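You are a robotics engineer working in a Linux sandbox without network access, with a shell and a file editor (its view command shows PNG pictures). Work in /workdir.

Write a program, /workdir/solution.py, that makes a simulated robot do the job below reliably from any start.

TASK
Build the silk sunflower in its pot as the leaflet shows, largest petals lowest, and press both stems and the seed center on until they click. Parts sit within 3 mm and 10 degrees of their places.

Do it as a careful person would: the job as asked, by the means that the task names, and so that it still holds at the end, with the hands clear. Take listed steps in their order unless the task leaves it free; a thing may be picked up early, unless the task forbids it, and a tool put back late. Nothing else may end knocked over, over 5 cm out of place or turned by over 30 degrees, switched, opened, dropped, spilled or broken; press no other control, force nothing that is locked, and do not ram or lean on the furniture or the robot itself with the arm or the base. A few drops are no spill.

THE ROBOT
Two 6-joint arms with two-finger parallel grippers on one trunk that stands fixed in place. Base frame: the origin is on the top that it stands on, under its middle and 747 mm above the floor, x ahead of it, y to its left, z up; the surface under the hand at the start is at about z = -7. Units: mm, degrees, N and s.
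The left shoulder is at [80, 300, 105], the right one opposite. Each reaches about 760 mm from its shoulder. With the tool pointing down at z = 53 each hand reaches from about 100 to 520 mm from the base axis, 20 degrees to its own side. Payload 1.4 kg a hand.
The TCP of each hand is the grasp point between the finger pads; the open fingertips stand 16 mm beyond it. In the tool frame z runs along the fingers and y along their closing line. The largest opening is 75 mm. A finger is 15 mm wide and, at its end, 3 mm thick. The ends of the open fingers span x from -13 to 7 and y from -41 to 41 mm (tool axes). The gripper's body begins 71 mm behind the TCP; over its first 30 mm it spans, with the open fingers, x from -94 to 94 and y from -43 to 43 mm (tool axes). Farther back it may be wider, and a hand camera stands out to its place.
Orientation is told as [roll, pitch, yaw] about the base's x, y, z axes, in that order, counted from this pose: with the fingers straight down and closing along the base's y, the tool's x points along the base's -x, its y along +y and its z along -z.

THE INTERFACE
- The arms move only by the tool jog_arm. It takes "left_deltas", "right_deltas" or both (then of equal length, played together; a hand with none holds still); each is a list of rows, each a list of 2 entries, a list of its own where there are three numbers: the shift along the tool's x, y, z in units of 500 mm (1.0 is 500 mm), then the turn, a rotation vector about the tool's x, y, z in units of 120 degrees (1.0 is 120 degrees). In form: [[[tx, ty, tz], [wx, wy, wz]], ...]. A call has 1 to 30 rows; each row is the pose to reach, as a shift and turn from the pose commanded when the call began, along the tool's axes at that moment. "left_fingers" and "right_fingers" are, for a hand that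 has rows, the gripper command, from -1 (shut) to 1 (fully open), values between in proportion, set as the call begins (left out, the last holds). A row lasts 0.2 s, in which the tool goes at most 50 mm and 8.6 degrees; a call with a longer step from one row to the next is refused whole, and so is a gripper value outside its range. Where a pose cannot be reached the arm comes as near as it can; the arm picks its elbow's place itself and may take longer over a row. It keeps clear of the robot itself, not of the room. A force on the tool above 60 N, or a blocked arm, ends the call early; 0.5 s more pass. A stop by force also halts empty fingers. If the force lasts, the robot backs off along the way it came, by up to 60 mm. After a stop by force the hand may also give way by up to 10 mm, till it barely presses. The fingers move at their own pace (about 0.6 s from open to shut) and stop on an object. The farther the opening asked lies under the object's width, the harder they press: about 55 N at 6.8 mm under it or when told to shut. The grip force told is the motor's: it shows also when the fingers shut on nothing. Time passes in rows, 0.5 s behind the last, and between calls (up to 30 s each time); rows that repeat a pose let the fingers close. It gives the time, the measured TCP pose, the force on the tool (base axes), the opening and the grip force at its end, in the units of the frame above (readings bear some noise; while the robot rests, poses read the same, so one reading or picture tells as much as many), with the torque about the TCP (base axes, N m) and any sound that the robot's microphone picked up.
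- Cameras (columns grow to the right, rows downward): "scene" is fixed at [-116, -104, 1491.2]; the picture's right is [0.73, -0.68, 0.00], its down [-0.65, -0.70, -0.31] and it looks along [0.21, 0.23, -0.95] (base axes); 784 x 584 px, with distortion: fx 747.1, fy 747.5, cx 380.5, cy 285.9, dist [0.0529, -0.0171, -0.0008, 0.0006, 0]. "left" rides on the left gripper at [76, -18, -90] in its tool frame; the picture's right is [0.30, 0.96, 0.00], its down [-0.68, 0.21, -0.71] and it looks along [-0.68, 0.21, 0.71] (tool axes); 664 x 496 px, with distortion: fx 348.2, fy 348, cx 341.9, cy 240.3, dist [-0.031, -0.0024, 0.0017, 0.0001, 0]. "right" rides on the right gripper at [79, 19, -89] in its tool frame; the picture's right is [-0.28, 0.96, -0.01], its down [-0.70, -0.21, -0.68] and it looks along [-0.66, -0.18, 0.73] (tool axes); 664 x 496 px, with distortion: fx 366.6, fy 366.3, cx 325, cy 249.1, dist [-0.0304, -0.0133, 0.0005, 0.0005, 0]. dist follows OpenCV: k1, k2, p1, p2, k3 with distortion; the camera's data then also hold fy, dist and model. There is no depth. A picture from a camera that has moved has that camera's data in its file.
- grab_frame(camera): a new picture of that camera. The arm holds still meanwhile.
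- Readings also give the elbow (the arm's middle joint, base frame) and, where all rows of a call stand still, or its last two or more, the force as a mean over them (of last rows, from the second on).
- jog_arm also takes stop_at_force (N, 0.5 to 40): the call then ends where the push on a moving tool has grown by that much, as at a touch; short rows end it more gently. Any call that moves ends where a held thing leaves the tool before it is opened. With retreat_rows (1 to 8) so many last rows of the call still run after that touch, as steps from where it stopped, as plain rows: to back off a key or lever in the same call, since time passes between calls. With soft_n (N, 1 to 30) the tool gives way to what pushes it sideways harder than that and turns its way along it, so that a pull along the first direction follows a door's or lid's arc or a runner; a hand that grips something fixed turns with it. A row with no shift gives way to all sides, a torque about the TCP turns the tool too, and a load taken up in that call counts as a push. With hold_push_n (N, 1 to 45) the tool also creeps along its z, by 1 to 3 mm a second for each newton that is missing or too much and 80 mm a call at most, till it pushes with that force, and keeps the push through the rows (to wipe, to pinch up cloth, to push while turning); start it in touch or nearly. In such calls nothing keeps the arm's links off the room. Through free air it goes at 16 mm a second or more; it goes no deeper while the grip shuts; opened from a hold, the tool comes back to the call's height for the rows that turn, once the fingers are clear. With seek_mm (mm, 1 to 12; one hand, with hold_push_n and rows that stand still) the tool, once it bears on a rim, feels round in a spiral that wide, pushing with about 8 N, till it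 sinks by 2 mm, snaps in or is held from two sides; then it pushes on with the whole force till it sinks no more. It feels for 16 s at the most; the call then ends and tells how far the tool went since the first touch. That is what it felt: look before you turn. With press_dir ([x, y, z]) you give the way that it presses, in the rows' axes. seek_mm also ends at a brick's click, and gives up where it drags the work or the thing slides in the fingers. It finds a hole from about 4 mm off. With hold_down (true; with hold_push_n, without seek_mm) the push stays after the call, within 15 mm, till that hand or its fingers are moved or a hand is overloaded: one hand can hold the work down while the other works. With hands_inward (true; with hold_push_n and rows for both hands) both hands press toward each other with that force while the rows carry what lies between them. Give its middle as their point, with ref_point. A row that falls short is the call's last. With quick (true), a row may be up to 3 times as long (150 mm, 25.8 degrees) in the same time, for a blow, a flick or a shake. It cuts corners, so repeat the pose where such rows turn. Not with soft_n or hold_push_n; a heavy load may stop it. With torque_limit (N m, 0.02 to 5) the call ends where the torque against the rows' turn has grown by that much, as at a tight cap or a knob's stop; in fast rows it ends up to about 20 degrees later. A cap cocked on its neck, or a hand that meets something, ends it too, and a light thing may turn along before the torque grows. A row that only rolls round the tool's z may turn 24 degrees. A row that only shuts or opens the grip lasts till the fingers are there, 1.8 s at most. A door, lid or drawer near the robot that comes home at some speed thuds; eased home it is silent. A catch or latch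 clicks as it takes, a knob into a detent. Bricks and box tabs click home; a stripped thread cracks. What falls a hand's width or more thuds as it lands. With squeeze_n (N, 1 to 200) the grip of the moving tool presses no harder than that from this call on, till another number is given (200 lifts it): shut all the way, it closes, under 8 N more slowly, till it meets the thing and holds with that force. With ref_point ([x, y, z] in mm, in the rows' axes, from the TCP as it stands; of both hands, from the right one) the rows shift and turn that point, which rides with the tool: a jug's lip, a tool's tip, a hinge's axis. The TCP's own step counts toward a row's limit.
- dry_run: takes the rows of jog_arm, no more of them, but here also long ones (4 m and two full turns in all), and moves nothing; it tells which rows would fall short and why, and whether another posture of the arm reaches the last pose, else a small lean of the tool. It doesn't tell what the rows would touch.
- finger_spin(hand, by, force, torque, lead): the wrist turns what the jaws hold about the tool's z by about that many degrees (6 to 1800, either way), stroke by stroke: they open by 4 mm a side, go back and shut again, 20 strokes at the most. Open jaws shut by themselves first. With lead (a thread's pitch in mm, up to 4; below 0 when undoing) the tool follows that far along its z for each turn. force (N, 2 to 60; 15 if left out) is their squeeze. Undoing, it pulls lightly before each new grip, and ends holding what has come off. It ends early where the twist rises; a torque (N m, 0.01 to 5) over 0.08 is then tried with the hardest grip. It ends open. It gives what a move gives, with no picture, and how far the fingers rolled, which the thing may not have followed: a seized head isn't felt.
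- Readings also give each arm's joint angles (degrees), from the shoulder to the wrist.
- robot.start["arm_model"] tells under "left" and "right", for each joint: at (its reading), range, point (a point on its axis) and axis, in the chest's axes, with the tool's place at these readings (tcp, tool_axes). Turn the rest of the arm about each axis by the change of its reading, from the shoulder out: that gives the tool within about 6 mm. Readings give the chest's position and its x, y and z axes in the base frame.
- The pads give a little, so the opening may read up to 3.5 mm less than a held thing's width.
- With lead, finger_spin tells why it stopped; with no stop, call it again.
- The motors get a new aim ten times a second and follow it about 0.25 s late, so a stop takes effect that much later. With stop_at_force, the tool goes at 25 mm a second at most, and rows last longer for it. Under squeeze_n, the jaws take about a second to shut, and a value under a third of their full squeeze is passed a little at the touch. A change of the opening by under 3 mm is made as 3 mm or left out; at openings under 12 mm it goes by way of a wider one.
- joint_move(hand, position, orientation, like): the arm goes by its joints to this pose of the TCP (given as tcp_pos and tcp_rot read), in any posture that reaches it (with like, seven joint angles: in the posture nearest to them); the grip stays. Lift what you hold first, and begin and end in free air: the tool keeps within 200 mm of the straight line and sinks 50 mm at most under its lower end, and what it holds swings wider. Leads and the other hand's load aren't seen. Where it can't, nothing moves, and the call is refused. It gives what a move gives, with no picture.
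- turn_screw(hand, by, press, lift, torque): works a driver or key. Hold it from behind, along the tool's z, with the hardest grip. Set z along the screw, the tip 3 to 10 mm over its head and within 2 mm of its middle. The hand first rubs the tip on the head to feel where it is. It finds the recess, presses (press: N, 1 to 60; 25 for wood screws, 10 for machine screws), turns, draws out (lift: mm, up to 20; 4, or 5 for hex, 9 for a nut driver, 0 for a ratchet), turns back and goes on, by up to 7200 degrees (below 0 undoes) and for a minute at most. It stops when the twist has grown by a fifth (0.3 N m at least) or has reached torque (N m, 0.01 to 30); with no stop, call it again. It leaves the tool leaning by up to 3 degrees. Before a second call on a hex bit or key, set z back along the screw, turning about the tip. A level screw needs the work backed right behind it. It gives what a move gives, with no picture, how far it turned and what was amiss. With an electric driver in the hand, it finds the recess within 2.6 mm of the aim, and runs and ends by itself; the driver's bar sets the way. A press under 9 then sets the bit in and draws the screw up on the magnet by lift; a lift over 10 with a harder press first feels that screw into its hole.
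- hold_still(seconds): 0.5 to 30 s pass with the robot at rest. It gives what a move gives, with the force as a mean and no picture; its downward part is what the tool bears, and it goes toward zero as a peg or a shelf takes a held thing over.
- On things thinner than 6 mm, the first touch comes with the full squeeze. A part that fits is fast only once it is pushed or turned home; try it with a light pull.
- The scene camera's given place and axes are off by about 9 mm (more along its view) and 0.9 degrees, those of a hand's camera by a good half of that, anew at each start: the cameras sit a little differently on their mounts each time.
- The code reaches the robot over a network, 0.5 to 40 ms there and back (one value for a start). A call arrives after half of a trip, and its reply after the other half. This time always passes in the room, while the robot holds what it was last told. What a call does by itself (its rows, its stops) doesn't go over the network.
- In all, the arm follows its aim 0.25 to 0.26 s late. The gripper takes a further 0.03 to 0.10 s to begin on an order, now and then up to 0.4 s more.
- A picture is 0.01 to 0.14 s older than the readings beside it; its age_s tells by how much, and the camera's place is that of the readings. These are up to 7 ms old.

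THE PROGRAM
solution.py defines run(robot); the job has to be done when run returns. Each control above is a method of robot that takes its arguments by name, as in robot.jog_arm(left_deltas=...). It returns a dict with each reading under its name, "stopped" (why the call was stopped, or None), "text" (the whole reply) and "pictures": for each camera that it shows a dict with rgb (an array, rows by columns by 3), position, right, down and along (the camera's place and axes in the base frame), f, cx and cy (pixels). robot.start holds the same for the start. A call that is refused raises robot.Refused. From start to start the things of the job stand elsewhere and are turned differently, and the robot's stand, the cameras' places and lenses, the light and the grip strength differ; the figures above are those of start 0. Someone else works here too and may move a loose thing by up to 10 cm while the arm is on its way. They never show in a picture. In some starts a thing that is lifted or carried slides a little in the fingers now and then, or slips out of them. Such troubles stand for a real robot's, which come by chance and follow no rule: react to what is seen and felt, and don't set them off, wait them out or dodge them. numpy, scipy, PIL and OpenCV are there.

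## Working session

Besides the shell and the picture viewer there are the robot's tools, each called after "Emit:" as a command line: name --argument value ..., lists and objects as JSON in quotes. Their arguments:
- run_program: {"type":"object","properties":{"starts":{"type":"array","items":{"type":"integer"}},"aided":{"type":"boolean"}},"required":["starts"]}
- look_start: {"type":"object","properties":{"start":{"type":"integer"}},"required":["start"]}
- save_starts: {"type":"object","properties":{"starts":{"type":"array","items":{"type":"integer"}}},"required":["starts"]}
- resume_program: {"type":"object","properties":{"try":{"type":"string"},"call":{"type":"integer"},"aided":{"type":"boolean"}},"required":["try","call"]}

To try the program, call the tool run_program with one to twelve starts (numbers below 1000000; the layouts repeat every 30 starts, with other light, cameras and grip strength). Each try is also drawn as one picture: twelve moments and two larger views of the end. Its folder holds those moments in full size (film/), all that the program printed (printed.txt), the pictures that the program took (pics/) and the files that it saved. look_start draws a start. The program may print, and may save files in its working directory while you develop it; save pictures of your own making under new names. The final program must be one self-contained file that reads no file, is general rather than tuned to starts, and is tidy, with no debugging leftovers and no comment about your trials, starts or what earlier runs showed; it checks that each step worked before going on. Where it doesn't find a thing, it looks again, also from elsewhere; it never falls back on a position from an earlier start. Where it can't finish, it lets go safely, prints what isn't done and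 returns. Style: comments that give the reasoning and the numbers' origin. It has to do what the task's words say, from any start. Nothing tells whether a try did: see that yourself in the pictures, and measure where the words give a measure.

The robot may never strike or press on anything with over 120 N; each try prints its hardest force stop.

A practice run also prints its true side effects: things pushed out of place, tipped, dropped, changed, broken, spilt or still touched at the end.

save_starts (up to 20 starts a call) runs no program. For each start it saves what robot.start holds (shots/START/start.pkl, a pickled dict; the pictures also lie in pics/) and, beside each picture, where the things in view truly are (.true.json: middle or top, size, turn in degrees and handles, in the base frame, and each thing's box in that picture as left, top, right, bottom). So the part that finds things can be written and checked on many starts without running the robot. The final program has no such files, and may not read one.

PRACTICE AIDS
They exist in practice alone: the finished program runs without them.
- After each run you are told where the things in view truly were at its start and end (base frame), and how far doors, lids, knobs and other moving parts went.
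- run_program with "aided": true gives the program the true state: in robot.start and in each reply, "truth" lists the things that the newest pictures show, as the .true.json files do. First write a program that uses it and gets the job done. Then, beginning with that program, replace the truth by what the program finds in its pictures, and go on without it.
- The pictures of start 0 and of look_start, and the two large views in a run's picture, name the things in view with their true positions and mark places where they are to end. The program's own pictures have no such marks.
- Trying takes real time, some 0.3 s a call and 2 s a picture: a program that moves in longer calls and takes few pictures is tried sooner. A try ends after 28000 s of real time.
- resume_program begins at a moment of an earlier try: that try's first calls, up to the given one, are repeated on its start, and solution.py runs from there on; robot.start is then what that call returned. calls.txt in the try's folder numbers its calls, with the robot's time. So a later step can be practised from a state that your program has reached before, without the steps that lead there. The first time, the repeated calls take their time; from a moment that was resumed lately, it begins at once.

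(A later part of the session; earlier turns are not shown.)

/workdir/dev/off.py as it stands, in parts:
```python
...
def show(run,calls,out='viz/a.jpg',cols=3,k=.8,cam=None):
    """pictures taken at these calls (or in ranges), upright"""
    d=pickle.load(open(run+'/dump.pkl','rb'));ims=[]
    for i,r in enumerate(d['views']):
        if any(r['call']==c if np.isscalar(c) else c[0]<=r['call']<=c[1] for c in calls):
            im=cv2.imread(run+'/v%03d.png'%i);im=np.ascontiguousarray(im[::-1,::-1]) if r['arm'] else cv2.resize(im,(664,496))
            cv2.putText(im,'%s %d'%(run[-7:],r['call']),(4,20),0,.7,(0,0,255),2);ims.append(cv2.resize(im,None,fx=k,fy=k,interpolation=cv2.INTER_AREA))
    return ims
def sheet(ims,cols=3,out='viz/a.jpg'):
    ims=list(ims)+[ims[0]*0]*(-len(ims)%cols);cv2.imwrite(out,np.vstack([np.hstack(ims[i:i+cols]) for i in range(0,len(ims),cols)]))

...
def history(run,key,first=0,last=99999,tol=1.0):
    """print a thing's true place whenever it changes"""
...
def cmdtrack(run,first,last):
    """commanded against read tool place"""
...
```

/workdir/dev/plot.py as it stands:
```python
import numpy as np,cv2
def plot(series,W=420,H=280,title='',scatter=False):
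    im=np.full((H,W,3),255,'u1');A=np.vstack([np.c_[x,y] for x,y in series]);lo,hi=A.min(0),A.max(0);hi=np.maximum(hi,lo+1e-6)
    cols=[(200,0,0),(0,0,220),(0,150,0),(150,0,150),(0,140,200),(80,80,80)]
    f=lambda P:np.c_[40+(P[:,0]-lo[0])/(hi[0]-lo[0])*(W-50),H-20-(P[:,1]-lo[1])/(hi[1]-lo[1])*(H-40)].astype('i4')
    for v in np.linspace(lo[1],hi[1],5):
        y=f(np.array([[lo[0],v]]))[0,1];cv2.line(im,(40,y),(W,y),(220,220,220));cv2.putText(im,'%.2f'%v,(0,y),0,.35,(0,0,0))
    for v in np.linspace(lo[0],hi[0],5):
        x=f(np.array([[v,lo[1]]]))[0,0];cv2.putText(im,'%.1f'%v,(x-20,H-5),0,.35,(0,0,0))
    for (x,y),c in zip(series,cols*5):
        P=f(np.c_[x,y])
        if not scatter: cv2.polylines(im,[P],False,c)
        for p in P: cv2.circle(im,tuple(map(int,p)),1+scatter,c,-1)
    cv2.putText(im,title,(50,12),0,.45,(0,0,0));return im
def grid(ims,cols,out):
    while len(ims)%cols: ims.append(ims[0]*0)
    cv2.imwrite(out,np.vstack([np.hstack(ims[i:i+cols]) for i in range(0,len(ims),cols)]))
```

Emit:
run_program --starts '[24,20,14,1,2,15,16,17,18,21]' --aided true

```text
start 24: the program ran to its end; ended at 1263 s after 1038 calls; force stops 0; side effects: none; picture: runs/030_start24/film.png
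truly, at the start (base frame, mm): weighted cream planter middle [263.0, -206.0, 26.0], turned 26.0 degrees; red bow collar middle [187.0, -576.0, 0.0], turned -45.0 degrees; silk leaf middle [283.0, -429.0, 0.0], turned -25.0 degrees; silk leaf middle [434.0, -478.0, 0.0], turned -98.0 degrees; green calyx middle [492.0, -87.0, -4.0], turned 72.0 degrees; large petal ring middle [325.0, 8.0, -3.0], turned -100.0 degrees; middle petal ring middle [573.0, 84.0, -2.0], turned -95.0 degrees; small petal ring middle [64.0, -132.0, -3.0], turned 38.0 degrees; long lower stem middle [306.0, -308.0, 47.0], turned 26.0 degrees; thick upper stem middle [375.0, -308.0, 45.0], turned 127.0 degrees; brown seed center middle [366.0, -658.0, 2.0], turned -9.0 degrees; stem block middle [340.0, -308.0, 10.0], turned -90.0 degrees
truly, at the end (base frame, mm): weighted cream planter middle [295.0, -213.0, 26.0], turned 25.0 degrees; silk leaf middle [337.0, -219.0, 91.0], turned -8.0 degrees; silk leaf middle [257.0, -196.0, 105.0], turned 156.0 degrees; large petal ring middle [295.0, -213.0, 152.0], turned -129.0 degrees; middle petal ring middle [295.0, -214.0, 166.0], turned -111.0 degrees; small petal ring middle [296.0, -213.0, 186.0], turned 16.0 degrees; brown seed center middle [296.0, -213.0, 207.0], turned 64.0 degrees
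Setting the small petal ring down elsewhere, for a better grip.
   [921] ['stopped in row 5 (right hand): the arm was blocked; the commanded pose is now the measured one']
The seed center has not clicked.
The seed center has not clicked.
   [962] ['stopped in row 5 (left hand): the arm was blocked; the commanded pose is now the measured one']
   [995] ['stopped in row 5 (left hand): the arm was blocked; the commanded pose is now the measured one']
Not done: the seed center has not clicked.
TRUE BOW 47/17/0 LEA 62/42/0/13 LEA 76/42/4/177 LAR 121/0/0 MID 135/1/1 SMA 154/1/1 SEE 174/1/0 cpu 82

start 20: the program ran to its end; ended at 2028 s after 1225 calls; force stops 0; side effects: none; picture: runs/030_start20/film.png
truly, at the start (base frame, mm): weighted cream planter middle [184.0, 193.0, 27.0], turned -13.0 degrees; red bow collar middle [363.0, -260.0, 1.0], turned -18.0 degrees; silk leaf middle [128.0, -36.0, 1.0], turned -76.0 degrees; silk leaf middle [356.0, -47.0, 1.0], turned 135.0 degrees; green calyx middle [649.0, 456.0, -3.0], turned 94.0 degrees; large petal ring middle [222.0, 338.0, -2.0], turned -102.0 degrees; middle petal ring middle [481.0, 517.0, -1.0], turned -163.0 degrees; small petal ring middle [445.0, 268.0, -2.0], turned 44.0 degrees; long lower stem middle [308.0, 141.0, 47.0], turned -84.0 degrees; thick upper stem middle [363.0, 102.0, 44.0], turned 46.0 degrees; brown seed center middle [155.0, 66.0, 3.0], turned -59.0 degrees; stem block middle [336.0, 122.0, 10.0], turned -126.0 degrees; leaflet middle [569.0, -63.0, 130.0], turned -81.0 degrees
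truly, at the end (base frame, mm): weighted cream planter middle [185.0, 200.0, 27.0], turned -13.0 degrees; red bow collar middle [201.0, 198.0, 74.0], turned 80.0 degrees; silk leaf middle [179.0, 160.0, 104.0], turned -98.0 degrees; silk leaf middle [184.0, 240.0, 90.0], turned 92.0 degrees; green calyx middle [435.0, 165.0, -3.0], turned -32.0 degrees; large petal ring middle [222.0, 338.0, -2.0], turned -102.0 degrees; middle petal ring middle [481.0, 517.0, -1.0], turned -163.0 degrees; small petal ring middle [445.0, 268.0, -2.0], turned 44.0 degrees; thick upper stem middle [185.0, 200.0, 160.0], turned 76.0 degrees; brown seed center middle [155.0, 66.0, 3.0], turned -59.0 degrees; stem block middle [335.0, 121.0, 10.0], turned -126.0 degrees
The bow has slid in the fingers.
   [581] ['stopped in row 20 (left hand): the held thing left the tool; the commanded pose is now the measured one']
Trouble: the left arm fell short (stopped in row 20 (left hand): the held thing left the tool; the commanded pose is now the measured one) 581
The calyx has slipped out of the fingers.
Trouble: the calyx is not where it was 610
Trouble: the calyx is not where it was 637
Giving up: the calyx cannot be put on.
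Not done: the calyx is not on; the large petal ring is not on; the middle petal ring is not on; the small petal ring is not on; the seed center is not on.
TRUE BOW 46/16/0 LEA 75/40/3/-178 LEA 62/40/0/12 CAL -29/252/180 LAR -28/143/0 MID -27/434/0 SMA -28/269/0 UPP 130/0/0 SEE -24/137/0 cpu 267

start 14: the program ran to its end; ended at 600 s after 329 calls; force stops 0; side effects: none; picture: runs/030_start14/film.png
truly, at the start (base frame, mm): weighted cream planter middle [264.0, 260.0, 29.0], turned -133.0 degrees; red bow collar middle [219.0, -198.0, 2.0], turned -118.0 degrees; silk leaf middle [169.0, -16.0, 2.0], turned 73.0 degrees; silk leaf middle [377.0, 19.0, 2.0], turned 14.0 degrees; green calyx middle [571.0, 564.0, -1.0], turned 137.0 degrees; large petal ring middle [367.0, 440.0, 0.0], turned -98.0 degrees; middle petal ring middle [111.0, 465.0, 1.0], turned 98.0 degrees; small petal ring middle [306.0, 816.0, 0.0], turned 19.0 degrees; long lower stem middle [365.0, 128.0, 49.0], turned -169.0 degrees; thick upper stem middle [433.0, 132.0, 46.0], turned -166.0 degrees; brown seed center middle [220.0, 112.0, 5.0], turned -156.0 degrees; stem block middle [399.0, 130.0, 12.0], turned -86.0 degrees; leaflet middle [592.0, 75.0, 126.0], turned -95.0 degrees
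truly, at the end (base frame, mm): weighted cream planter middle [264.0, 260.0, 29.0], turned -133.0 degrees; silk leaf middle [169.0, -16.0, 2.0], turned 73.0 degrees; silk leaf middle [377.0, 19.0, 2.0], turned 14.0 degrees; green calyx middle [571.0, 564.0, -1.0], turned 137.0 degrees; large petal ring middle [367.0, 440.0, 0.0], turned -98.0 degrees; middle petal ring middle [111.0, 465.0, 1.0], turned 98.0 degrees; small petal ring middle [306.0, 816.0, 0.0], turned 19.0 degrees; long lower stem middle [365.0, 128.0, 49.0], turned -169.0 degrees; thick upper stem middle [433.0, 132.0, 46.0], turned -166.0 degrees; brown seed center middle [220.0, 112.0, 5.0], turned -156.0 degrees
Trouble: the stem block is not where it was 113
Trouble: the stem block is not where it was 123
Giving up: the lower stem cannot be put on.
Not done: the lower stem is not on; the bow is not on; the leaf is not on; the leaf is not on; the upper stem is not on; the calyx is not on; the large petal ring is not 
TRUE LEA -26/292/0/73 LEA -26/266/0/14 CAL -29/432/0 LAR -28/207/0 MID -27/256/0 SMA -28/558/0 LOW 20/166/0 UPP 17/212/0 SEE -24/154/0 cpu 84

start 1: the program ran to its end; ended at 1206 s after 911 calls; force stops 0; side effects: none; picture: runs/030_start1/film.png
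truly, at the start (base frame, mm): weighted cream planter middle [143.0, -56.0, 25.0], turned -31.0 degrees; red bow collar middle [328.0, 44.0, -1.0], turned -39.0 degrees; silk leaf middle [335.0, -237.0, -1.0], turned 169.0 degrees; silk leaf middle [286.0, -465.0, -1.0], turned -6.0 degrees; green calyx middle [466.0, 204.0, -5.0], turned -40.0 degrees; large petal ring middle [261.0, 241.0, -4.0], turned -120.0 degrees; middle petal ring middle [508.0, 479.0, -3.0], turned 178.0 degrees; small petal ring middle [279.0, 490.0, -4.0], turned -23.0 degrees; long lower stem middle [301.0, -128.0, 46.0], turned 67.0 degrees; thick upper stem middle [365.0, -156.0, 44.0], turned 63.0 degrees; brown seed center middle [392.0, -302.0, 1.0], turned -74.0 degrees; stem block middle [333.0, -142.0, 9.0], turned -113.0 degrees; leaflet middle [586.0, -197.0, 121.0], turned -96.0 degrees
truly, at the end (base frame, mm): weighted cream planter middle [145.0, -56.0, 26.0], turned -31.0 degrees; red bow collar middle [162.0, -59.0, 75.0], turned 80.0 degrees; silk leaf middle [141.0, -98.0, 104.0], turned -96.0 degrees; large petal ring middle [146.0, -57.0, 151.0], turned -105.0 degrees; middle petal ring middle [145.0, -57.0, 166.0], turned 80.0 degrees; small petal ring middle [145.0, -56.0, 187.0], turned -141.0 degrees; thick upper stem middle [145.0, -56.0, 163.0], turned 107.0 degrees; brown seed center middle [145.0, -56.0, 206.0], turned 15.0 degrees
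   [207] ['stopped in row 6 (right hand): the held thing left the tool; the commanded pose is now the measured one']
Trouble: the right arm fell short (stopped in row 6 (right hand): the held thing left the tool; the commanded pose is now the measured one) 207
The bow has slipped out of the fingers.
Trouble: the lower stem is not where it was 361
The small petal ring has slid in the fingers.
The small petal ring has slid in the fingers.
The sunflower is built; all three clicks were heard.
TRUE BOW 47/17/0 LEA 74/42/5/-176 LAR 119/1/1 MID 133/1/1 SMA 153/0/0 UPP 130/0/0 SEE 171/0/0 cpu 93

start 2: the program ran to its end; ended at 1234 s after 884 calls; force stops 0; side effects: none; picture: runs/030_start2/film.png
truly, at the start (base frame, mm): weighted cream planter middle [228.0, 43.0, 25.0], turned -175.0 degrees; red bow collar middle [251.0, -258.0, -2.0], turned 46.0 degrees; silk leaf middle [358.0, -356.0, -2.0], turned -13.0 degrees; silk leaf middle [403.0, -158.0, -2.0], turned -79.0 degrees; green calyx middle [600.0, 417.0, -5.0], turned -99.0 degrees; large petal ring middle [354.0, 253.0, -4.0], turned -85.0 degrees; middle petal ring middle [36.0, 129.0, -3.0], turned -54.0 degrees; small petal ring middle [263.0, 425.0, -4.0], turned 97.0 degrees; long lower stem middle [364.0, 48.0, 45.0], turned -121.0 degrees; thick upper stem middle [428.0, 24.0, 43.0], turned -17.0 degrees; brown seed center middle [98.0, -55.0, 1.0], turned -100.0 degrees; leaflet middle [561.0, -238.0, 113.0], turned -81.0 degrees; stem block middle [396.0, 36.0, 8.0], turned -110.0 degrees
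truly, at the end (base frame, mm): weighted cream planter middle [228.0, 42.0, 25.0], turned -175.0 degrees; red bow collar middle [223.0, 27.0, 73.0], turned -22.0 degrees; silk leaf middle [189.0, 56.0, 102.0], turned 161.0 degrees; silk leaf middle [268.0, 32.0, 89.0], turned -14.0 degrees; large petal ring middle [228.0, 42.0, 149.0], turned -137.0 degrees; middle petal ring middle [228.0, 42.0, 181.0], turned 82.0 degrees; small petal ring middle [263.0, 425.0, -4.0], turned 97.0 degrees; long lower stem middle [228.0, 42.0, 79.0], turned -139.0 degrees; thick upper stem middle [228.0, 42.0, 160.0], turned 14.0 degrees; brown seed center middle [192.0, -164.0, 1.0], turned -152.0 degrees; stem block middle [396.0, 36.0, 8.0], turned -111.0 degrees
Setting the seed center down elsewhere, for a better grip.
The leaf is turned by 5 degrees.
The large petal ring has slid in the fingers.
   [829] ['stopped in row 1 (left hand): the held thing left the tool; the commanded pose is now the measured one']
Trouble: the middle petal ring is not where it was 833
The middle petal ring has slipped out of the fingers.
Trouble: the upper stem is not where it was 838
Trouble: the upper stem is not where it was 842
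Giving up: the middle petal ring cannot be put on.
Not done: the middle petal ring is not on; the small petal ring is not on; the seed center is not on.
TRUE BOW 47/16/0 LEA 75/41/4/-177 LEA 62/41/0/8 LAR 120/0/1 MID 151/0/63 SMA -28/385/0 LOW 52/0/0 UPP 131/0/0 SEE -23/209/0 cpu 133

start 15: the program ran to its end; ended at 1527 s after 1032 calls; force stops 0; side effects: none; picture: runs/030_start15/film.png
truly, at the start (base frame, mm): weighted cream planter middle [153.0, 45.0, 34.0], turned 133.0 degrees; red bow collar middle [301.0, -315.0, 8.0], turned -128.0 degrees; silk leaf middle [94.0, -103.0, 8.0], turned -66.0 degrees; silk leaf middle [320.0, 143.0, 8.0], turned -169.0 degrees; green calyx middle [491.0, 322.0, 4.0], turned 36.0 degrees; large petal ring middle [244.0, 302.0, 5.0], turned -130.0 degrees; middle petal ring middle [124.0, 511.0, 6.0], turned -122.0 degrees; small petal ring middle [385.0, 668.0, 5.0], turned 8.0 degrees; long lower stem middle [369.0, 59.0, 54.0], turned -91.0 degrees; thick upper stem middle [438.0, 62.0, 52.0], turned -16.0 degrees; brown seed center middle [284.0, -51.0, 10.0], turned 27.0 degrees; stem block middle [404.0, 60.0, 17.0], turned -87.0 degrees; leaflet middle [589.0, -61.0, 125.0], turned -98.0 degrees
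truly, at the end (base frame, mm): weighted cream planter middle [153.0, 46.0, 34.0], turned 133.0 degrees; silk leaf middle [132.0, 11.0, 110.0], turned -121.0 degrees; silk leaf middle [169.0, 84.0, 97.0], turned 68.0 degrees; large petal ring middle [154.0, 45.0, 157.0], turned 116.0 degrees; middle petal ring middle [153.0, 46.0, 172.0], turned 65.0 degrees; small petal ring middle [154.0, 46.0, 192.0], turned -115.0 degrees; thick upper stem middle [153.0, 46.0, 168.0], turned -59.0 degrees; brown seed center middle [153.0, 46.0, 210.0], turned 56.0 degrees
Trouble: the bow is not where it was 269
Setting the bow down elsewhere, for a better grip.
Trouble: the calyx is not where it was 673
The sunflower is built; all three clicks were heard.
TRUE LEA 75/41/5/-121 LEA 62/41/0/68 LAR 121/1/0 MID 135/0/1 SMA 155/1/0 UPP 131/0/0 SEE 173/0/0 cpu 144

start 16: the program ran to its end; ended at 1271 s after 955 calls; force stops 0; side effects: none; picture: runs/030_start16/film.png
truly, at the start (base frame, mm): weighted cream planter middle [270.0, 147.0, 30.0], turned -62.0 degrees; red bow collar middle [359.0, -265.0, 4.0], turned -167.0 degrees; silk leaf middle [361.0, -109.0, 4.0], turned -152.0 degrees; silk leaf middle [163.0, -207.0, 4.0], turned 171.0 degrees; green calyx middle [499.0, 571.0, 0.0], turned -109.0 degrees; large petal ring middle [207.0, 296.0, 2.0], turned -97.0 degrees; middle petal ring middle [115.0, 457.0, 2.0], turned 25.0 degrees; small petal ring middle [375.0, 688.0, 1.0], turned -84.0 degrees; long lower stem middle [185.0, -22.0, 50.0], turned -29.0 degrees; thick upper stem middle [251.0, -7.0, 47.0], turned 97.0 degrees; brown seed center middle [388.0, 8.0, 6.0], turned -90.0 degrees; leaflet middle [599.0, 4.0, 134.0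], turned -88.0 degrees; stem block middle [218.0, -14.0, 13.0], turned -77.0 degrees
truly, at the end (base frame, mm): weighted cream planter middle [283.0, 144.0, 30.0], turned -62.0 degrees; red bow collar middle [274.0, 132.0, 77.0], turned -39.0 degrees; silk leaf middle [319.0, 125.0, 92.0], turned -28.0 degrees; silk leaf middle [252.0, 170.0, 105.0], turned 140.0 degrees; large petal ring middle [283.0, 145.0, 152.0], turned -55.0 degrees; middle petal ring middle [284.0, 145.0, 166.0], turned -102.0 degrees; small petal ring middle [284.0, 144.0, 185.0], turned -165.0 degrees; thick upper stem middle [283.0, 144.0, 161.0], turned 118.0 degrees; brown seed center middle [283.0, 144.0, 202.0], turned -71.0 degrees
Trouble: the lower stem is not where it was 404
Setting the middle petal ring down elsewhere, for a better grip.
The middle petal ring has slid in the fingers.
The small petal ring has slid in the fingers.
The sunflower is built; all three clicks were heard.
TRUE BOW 47/15/0 LEA 62/41/0/11 LEA 75/40/4/179 LAR 122/1/0 MID 136/1/2 SMA 155/1/1 UPP 131/0/0 SEE 172/0/1 cpu 103

start 17: the program ran to its end; ended at 1106 s after 889 calls; force stops 0; side effects: none; picture: runs/030_start17/film.png
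truly, at the start (base frame, mm): weighted cream planter middle [324.0, 226.0, 25.0], turned 72.0 degrees; red bow collar middle [359.0, -162.0, 0.0], turned 16.0 degrees; silk leaf middle [180.0, 237.0, 0.0], turned 69.0 degrees; silk leaf middle [232.0, -9.0, 0.0], turned -68.0 degrees; green calyx middle [71.0, 472.0, -3.0], turned 108.0 degrees; large petal ring middle [395.0, 425.0, -2.0], turned -82.0 degrees; middle petal ring middle [356.0, 646.0, -1.0], turned -176.0 degrees; small petal ring middle [530.0, 575.0, -2.0], turned 1.0 degrees; long lower stem middle [311.0, 117.0, 45.0], turned -140.0 degrees; thick upper stem middle [376.0, 120.0, 42.0], turned 10.0 degrees; brown seed center middle [273.0, -220.0, 3.0], turned -81.0 degrees; stem block middle [343.0, 119.0, 10.0], turned -87.0 degrees; leaflet middle [562.0, 69.0, 119.0], turned -95.0 degrees
truly, at the end (base frame, mm): weighted cream planter middle [332.0, 221.0, 25.0], turned 73.0 degrees; silk leaf middle [295.0, 233.0, 98.0], turned 162.0 degrees; large petal ring middle [332.0, 221.0, 144.0], turned -121.0 degrees; middle petal ring middle [332.0, 221.0, 158.0], turned 116.0 degrees; small petal ring middle [332.0, 221.0, 176.0], turned -47.0 degrees; brown seed center middle [332.0, 221.0, 193.0], turned -29.0 degrees
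The bow has slid in the fingers.
The bow is turned by 37 degrees.
The small petal ring has slid in the fingers.
The sunflower is built; all three clicks were heard.
TRUE BOW 47/16/0 LEA 74/39/4/179 LEA 62/39/0/11 LAR 121/0/0 MID 136/0/0 SMA 154/0/0 SEE 171/0/0 cpu 78

start 18: the program ran to its end; ended at 1165 s after 910 calls; force stops 0; side effects: none; picture: runs/030_start18/film.png
truly, at the start (base frame, mm): weighted cream planter middle [274.0, 163.0, 30.0], turned 54.0 degrees; red bow collar middle [399.0, -64.0, 4.0], turned 128.0 degrees; silk leaf middle [189.0, 55.0, 4.0], turned -96.0 degrees; silk leaf middle [276.0, -198.0, 4.0], turned 125.0 degrees; green calyx middle [572.0, 349.0, 0.0], turned -77.0 degrees; large petal ring middle [258.0, 339.0, 1.0], turned -121.0 degrees; middle petal ring middle [110.0, 626.0, 2.0], turned -81.0 degrees; small petal ring middle [442.0, 508.0, 1.0], turned 130.0 degrees; long lower stem middle [272.0, 49.0, 50.0], turned -72.0 degrees; thick upper stem middle [341.0, 47.0, 48.0], turned 67.0 degrees; brown seed center middle [161.0, -224.0, 6.0], turned -97.0 degrees; stem block middle [307.0, 48.0, 13.0], turned -92.0 degrees; leaflet middle [595.0, -31.0, 119.0], turned -80.0 degrees
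truly, at the end (base frame, mm): weighted cream planter middle [274.0, 161.0, 30.0], turned 54.0 degrees; silk leaf middle [279.0, 202.0, 106.0], turned 83.0 degrees; large petal ring middle [274.0, 161.0, 154.0], turned 178.0 degrees; middle petal ring middle [276.0, 161.0, 167.0], turned 173.0 degrees; small petal ring middle [274.0, 161.0, 188.0], turned 74.0 degrees; brown seed center middle [274.0, 161.0, 206.0], turned 27.0 degrees
The leaf is turned by 7 degrees.
The sunflower is built; all three clicks were heard.
TRUE BOW 47/16/0 LEA 62/41/0/9 LEA 75/41/4/-178 CAL 125/1/0 LAR 122/0/0 MID 134/2/0 SMA 155/0/0 LOW 53/0/0 UPP 131/0/0 SEE 173/0/0 cpu 83

start 21: the program ran to its end; ended at 1230 s after 938 calls; force stops 0; side effects: none; picture: runs/030_start21/film.png
truly, at the start (base frame, mm): weighted cream planter middle [273.0, 26.0, 26.0], turned 13.0 degrees; red bow collar middle [190.0, -333.0, 0.0], turned 84.0 degrees; silk leaf middle [289.0, -517.0, 0.0], turned 163.0 degrees; silk leaf middle [360.0, -306.0, 0.0], turned 171.0 degrees; green calyx middle [147.0, 110.0, -3.0], turned -171.0 degrees; large petal ring middle [366.0, 171.0, -2.0], turned -107.0 degrees; middle petal ring middle [361.0, 480.0, -1.0], turned 138.0 degrees; small petal ring middle [542.0, 285.0, -2.0], turned -42.0 degrees; long lower stem middle [398.0, -121.0, 45.0], turned 15.0 degrees; thick upper stem middle [457.0, -93.0, 43.0], turned -33.0 degrees; brown seed center middle [260.0, -205.0, 3.0], turned 166.0 degrees; leaflet middle [609.0, -245.0, 125.0], turned -96.0 degrees; stem block middle [428.0, -107.0, 10.0], turned -65.0 degrees
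truly, at the end (base frame, mm): weighted cream planter middle [284.0, 24.0, 26.0], turned 12.0 degrees; silk leaf middle [320.0, 10.0, 99.0], turned -22.0 degrees; silk leaf middle [245.0, 31.0, 86.0], turned 172.0 degrees; large petal ring middle [284.0, 24.0, 145.0], turned -133.0 degrees; middle petal ring middle [284.0, 25.0, 157.0], turned 59.0 degrees; small petal ring middle [284.0, 24.0, 177.0], turned -87.0 degrees; brown seed center middle [284.0, 25.0, 194.0], turned -173.0 degrees
The bow has slid in the fingers.
The bow has slid in the fingers.
The small petal ring has slid in the fingers.
Trouble: the seed center is not where it was 857
The sunflower is built; all three clicks were heard.
TRUE LEA 74/39/5/-22 LEA 61/40/0/172 LAR 121/0/0 MID 134/1/1 SMA 154/0/0 SEE 171/1/0 cpu 87
```

```bash
cd /workdir && tar czf bak/src_$(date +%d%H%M).tgz dev; grep -v "fit#" runs/030_start24/notes.txt | sed -n '/^seed center/,$p' | cut -c1-70 | grep -v "press [0-9]\.\|press 1.\." | tr '\n' '|'; echo; cat > /tmp/a.py <<'E'
exec(open('dev/off.py').read())
cmdtrack('030_start24',918,922)
E
python3 /tmp/a.py; grep -v "fit#" runs/030_start2/notes.txt | sed -n '/^middle petal ring/,$p' | head -12 | cut -c1-120; grep -n -B30 -m1 "block is not" runs/030_start14/notes.txt | cut -c1-150 | tail -22
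```

```text
seed center right score 2.9 lean 40 yaw 310|@862|   entered (0, 0) [-0.6 -0.  -5.6] 882|   down [1.8 0.5 1.2] [ 1.7 -0.4  7.7] clicks 0 909|   press 22.0 [ 0.   0.6 22.7] 0|   press 25.0 [-0.2  0.1 25. ] 0|   press 28.0 [ 0.2  1.2 28.3] 0|   press 31.0 [ 0.3 -0.5 30.4] 0|   press 34.0 [ 0.8  0.7 34.7] 0|   [921] ['stopped in row 5 (right hand): the arm was blocked; the com|@924|seed center: 0.0 mm high, 0 degrees askew, leans 0 928|The seed center has not clicked.|@929|seed center: 0.0 mm high, 0 degrees askew, leans 0 933|The seed center has not clicked.|   down [0.2 0.3 0.1] [ 1.2 -2.4  1. ] clicks 0 953|   press 22.0 [-0.9  1.  18.8] 0|   press 25.0 [ 0.4 -0.8 23.4] 0|   [962] ['stopped in row 5 (left hand): the arm was blocked; the comm|@965|seed center: 0.0 mm high, 0 degrees askew, leans 0 969|The seed center has not clicked.|   down [-0.2 -0.  -0.2] [-0.8  1.3  0.3] clicks 0 985|   press 22.0 [ 0.   1.  20.7] 0|   press 25.0 [-0.7  0.6 22.8] 0|   press 28.0 [-3.7  6.4 24. ] 0|   [995] ['stopped in row 5 (left hand): the arm was blocked; the comm|@998|seed center: 0.0 mm high, 0 degrees askew, leans 0 1004|The seed center has not clicked.|   down [-1.   0.4 -1.1] [ 0.5 -2.7  2. ] clicks 0 1020|   press 22.0 [ 0.1 -1.9 22.8] 0|   press 25.0 [ 1.1 -1.4 24.1] 0|   [1029] ['stopped in row 5 (left hand): the arm was blocked; the com|@1032|seed center: 0.0 mm high, 0 degrees askew, leans 0 1036|The seed center is on.|Not done: the seed center has not clicked.|
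918 5 dcmd [-11.6  -4.9  -3.9] cz 127.9 [ 277.5 -211.4  200.6] q [-33.3 117.1  55.8] lag [ 4.6  7.4 22.2] F [ 0.2  1.2 28.3]
919 5 dcmd [-11.8  -4.8  -3.1] cz 124.8 [ 277.1 -211.6  200.3] q [-33.2 117.1  55.9] lag [ 5.2  8.2 24.4] F [ 0.3 -0.5 30.4]
920 5 dcmd [-12.   -4.5  -1.9] cz 122.9 [ 277.4 -213.   199.8] q [-33.2 117.1  56. ] lag [ 5.6  9.  26.8] F [ 0.8  0.7 34.7]
921 5 dcmd [-11.5  -5.1  -1.2] cz 121.6 [ 292.  -202.5  213.4] q [-33.1 116.5  51.5] lag [ 6.  10.4 33.6] F [2.4 2.5 3.5]
922 5 dcmd [0. 0. 0.] cz 121.6 [ 284.4 -207.1  208.8] q [-33.3 116.5  53.9] lag [ 6.3 10.4 31.2] F [0.12 0.31 1.13]
middle petal ring left score 5.9 lean 30 yaw 180
@805
   [829] ['stopped in row 1 (left hand): the held thing left the tool; the commanded pose is now the measured one']
   blocked (0, 0) [ 0.8 -3.1  3.1] 829
Trouble: the middle petal ring is not where it was 833
The middle petal ring has slipped out of the fingers.
@835
Trouble: the upper stem is not where it was 838
@838
@840
Trouble: the upper stem is not where it was 842
@842
45-   spot v45 l calyx(559,561)1.03/1.0
46-   spot v46 l small(299,819)0.99/1.0
47-   spot v47 l leaf(146,-54)1.10/1.0 bow(219,-201)1.05/0.9 seed (209,114)0.99/0.8 leaf(326,11)0.99/0.8 stem (381,126)0.93/0.7
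48-   spot v48 l seed (209,114)1.03/1.0 stem (381,131)0.90/0.8 leaf(151,-54)0.84/0.4 small(124,459)0.69/0.4
49-   spot v49 l leaf(326,11)1.09/1.0 stem (391,124)0.82/0.5 stem (521,134)0.68/0.4 stem (464,134)0.61/0.7
50-      fit#33 [107] shares [0.] moved [0. 0. 0.] turn [0. 0. 0.] scale 1.016
51-      fit#34 [107] shares [0.] moved [0. 0. 0.] turn [0. 0. 0.] scale 1.016
52-      fit#35 [107] shares [0.] moved [0. 0. 0.] turn [0. 0. 0.] scale 1.016
53-      fit#36 [107] shares [0.] moved [0. 0. 0.] turn [0. 0. 0.] scale 1.016
54-      fit#37 [109] shares [0.] moved [0. 0. 0.] turn [0. 0. 0.] scale 1.016
55-      fit#38 [109] shares [0.] moved [-0.2  -0.09 -0.24] turn [-0.  0.  0.] scale 1.016
56-      fit#39 [109] shares [0.] moved [-0.04 -0.01 -0.04] turn [-0.  0. -0.] scale 1.016
57-      fit#40 [109] shares [0.] moved [0. 0. 0.] turn [ 0.  0. -0.] scale 1.016
58-      fit#41 [111] shares [0.] moved [0. 0. 0.] turn [0. 0. 0.] scale 1.016
59-      fit#42 [111] shares [0.] moved [0. 0. 0.] turn [0. 0. 0.] scale 1.016
60-      fit#43 [111] shares [0.] moved [0. 0. 0.] turn [0. 0. 0.] scale 1.016
61-      fit#44 [111] shares [0.] moved [0. 0. 0.] turn [0. 0. 0.] scale 1.016
62-      fit#45 [113] shares [0.] moved [0. 0. 0.] turn [0. 0. 0.] scale 1.016
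63-      fit#46 [113] shares [0.] moved [0. 0. 0.] turn [ 0.  0. -0.] scale 1.016
64-      fit#47 [113] shares [0.] moved [0. 0. 0.] turn [0. 0. 0.] scale 1.016
65-      fit#48 [113] shares [0.] moved [0. 0. 0.] turn [0. 0. 0.] scale 1.016
66:Trouble: the stem block is not where it was 113
```

```bash
cd /workdir && cat > /tmp/a.py <<'E'
exec(open('dev/off.py').read())
sheet(show('runs/030_start14',[(105,113)],k=.6)[-4:]+show('runs/030_start2',[(790,842)],k=.6)[-4:]+show('runs/030_start20',[(583,612)],k=.6)[-4:],4)
history('runs/030_start20','calyx',570,600)
history('runs/030_start1','bow',195,240)
history('runs/030_start2','middle pet',810,840)
E
python3 /tmp/a.py | cut -c1-100
```

```text
570 green calyx [649.0, 456.0, -3.0] [85.0, 81.0, 10.0] 94.0 [-9.0, 3.0]
576 green calyx [647.0, 455.0, 15.0] [85.0, 81.0, 10.0] 93.0 [8.0, 23.0]
578 green calyx [292.0, 124.0, 233.0] [85.0, 81.0, 10.0] 92.0 [216.0, 249.0]
579 green calyx [212.0, 124.0, 158.0] [85.0, 81.0, 10.0] 81.0 [147.0, 169.0]
581 green calyx [388.0, 180.0, -3.0] [85.0, 81.0, 10.0] -24.0 [-10.0, 4.0]
195 red bow collar [328.0, 44.0, -1.0] [91.0, 56.0, 16.0] -39.0 [-9.0, 7.0]
206 red bow collar [327.0, 42.0, -1.0] [91.0, 56.0, 16.0] -38.0 [-10.0, 7.0]
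207 red bow collar [319.0, 38.0, -1.0] [91.0, 56.0, 16.0] -45.0 [-9.0, 7.0]
238 red bow collar [318.0, 36.0, -1.0] [91.0, 56.0, 16.0] -45.0 [-9.0, 7.0]
239 red bow collar [318.0, 35.0, 25.0] [91.0, 56.0, 16.0] -45.0 [17.0, 34.0]
810 middle petal r [230.0, 39.0, 233.0] [128.0, 122.0, 13.0] 68.0 [211.0, 256.0]
811 middle petal r [229.0, 41.0, 226.0] [128.0, 122.0, 13.0] 68.0 [204.0, 249.0]
812 middle petal r [229.0, 42.0, 222.0] [128.0, 122.0, 13.0] 68.0 [200.0, 245.0]
813 middle petal r [229.0, 40.0, 219.0] [128.0, 122.0, 13.0] 68.0 [196.0, 241.0]
814 middle petal r [229.0, 41.0, 215.0] [128.0, 122.0, 13.0] 68.0 [193.0, 238.0]
815 middle petal r [230.0, 40.0, 211.0] [128.0, 122.0, 13.0] 68.0 [188.0, 233.0]
816 middle petal r [230.0, 40.0, 207.0] [128.0, 122.0, 13.0] 68.0 [185.0, 229.0]
817 middle petal r [229.0, 41.0, 203.0] [128.0, 122.0, 13.0] 68.0 [180.0, 225.0]
818 middle petal r [229.0, 41.0, 199.0] [128.0, 122.0, 13.0] 68.0 [177.0, 221.0]
822 middle petal r [229.0, 40.0, 196.0] [128.0, 122.0, 13.0] 68.0 [174.0, 219.0]
828 middle petal r [228.0, 42.0, 194.0] [128.0, 122.0, 13.0] 68.0 [170.0, 218.0]
829 middle petal r [228.0, 43.0, 200.0] [128.0, 122.0, 13.0] 68.0 [146.0, 254.0]
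830 middle petal r [227.0, 43.0, 197.0] [128.0, 122.0, 13.0] 69.0 [146.0, 248.0]
834 middle petal r [227.0, 43.0, 197.0] [128.0, 122.0, 13.0] 71.0 [146.0, 249.0]
835 middle petal r [228.0, 42.0, 181.0] [128.0, 122.0, 13.0] 82.0 [144.0, 219.0]
```

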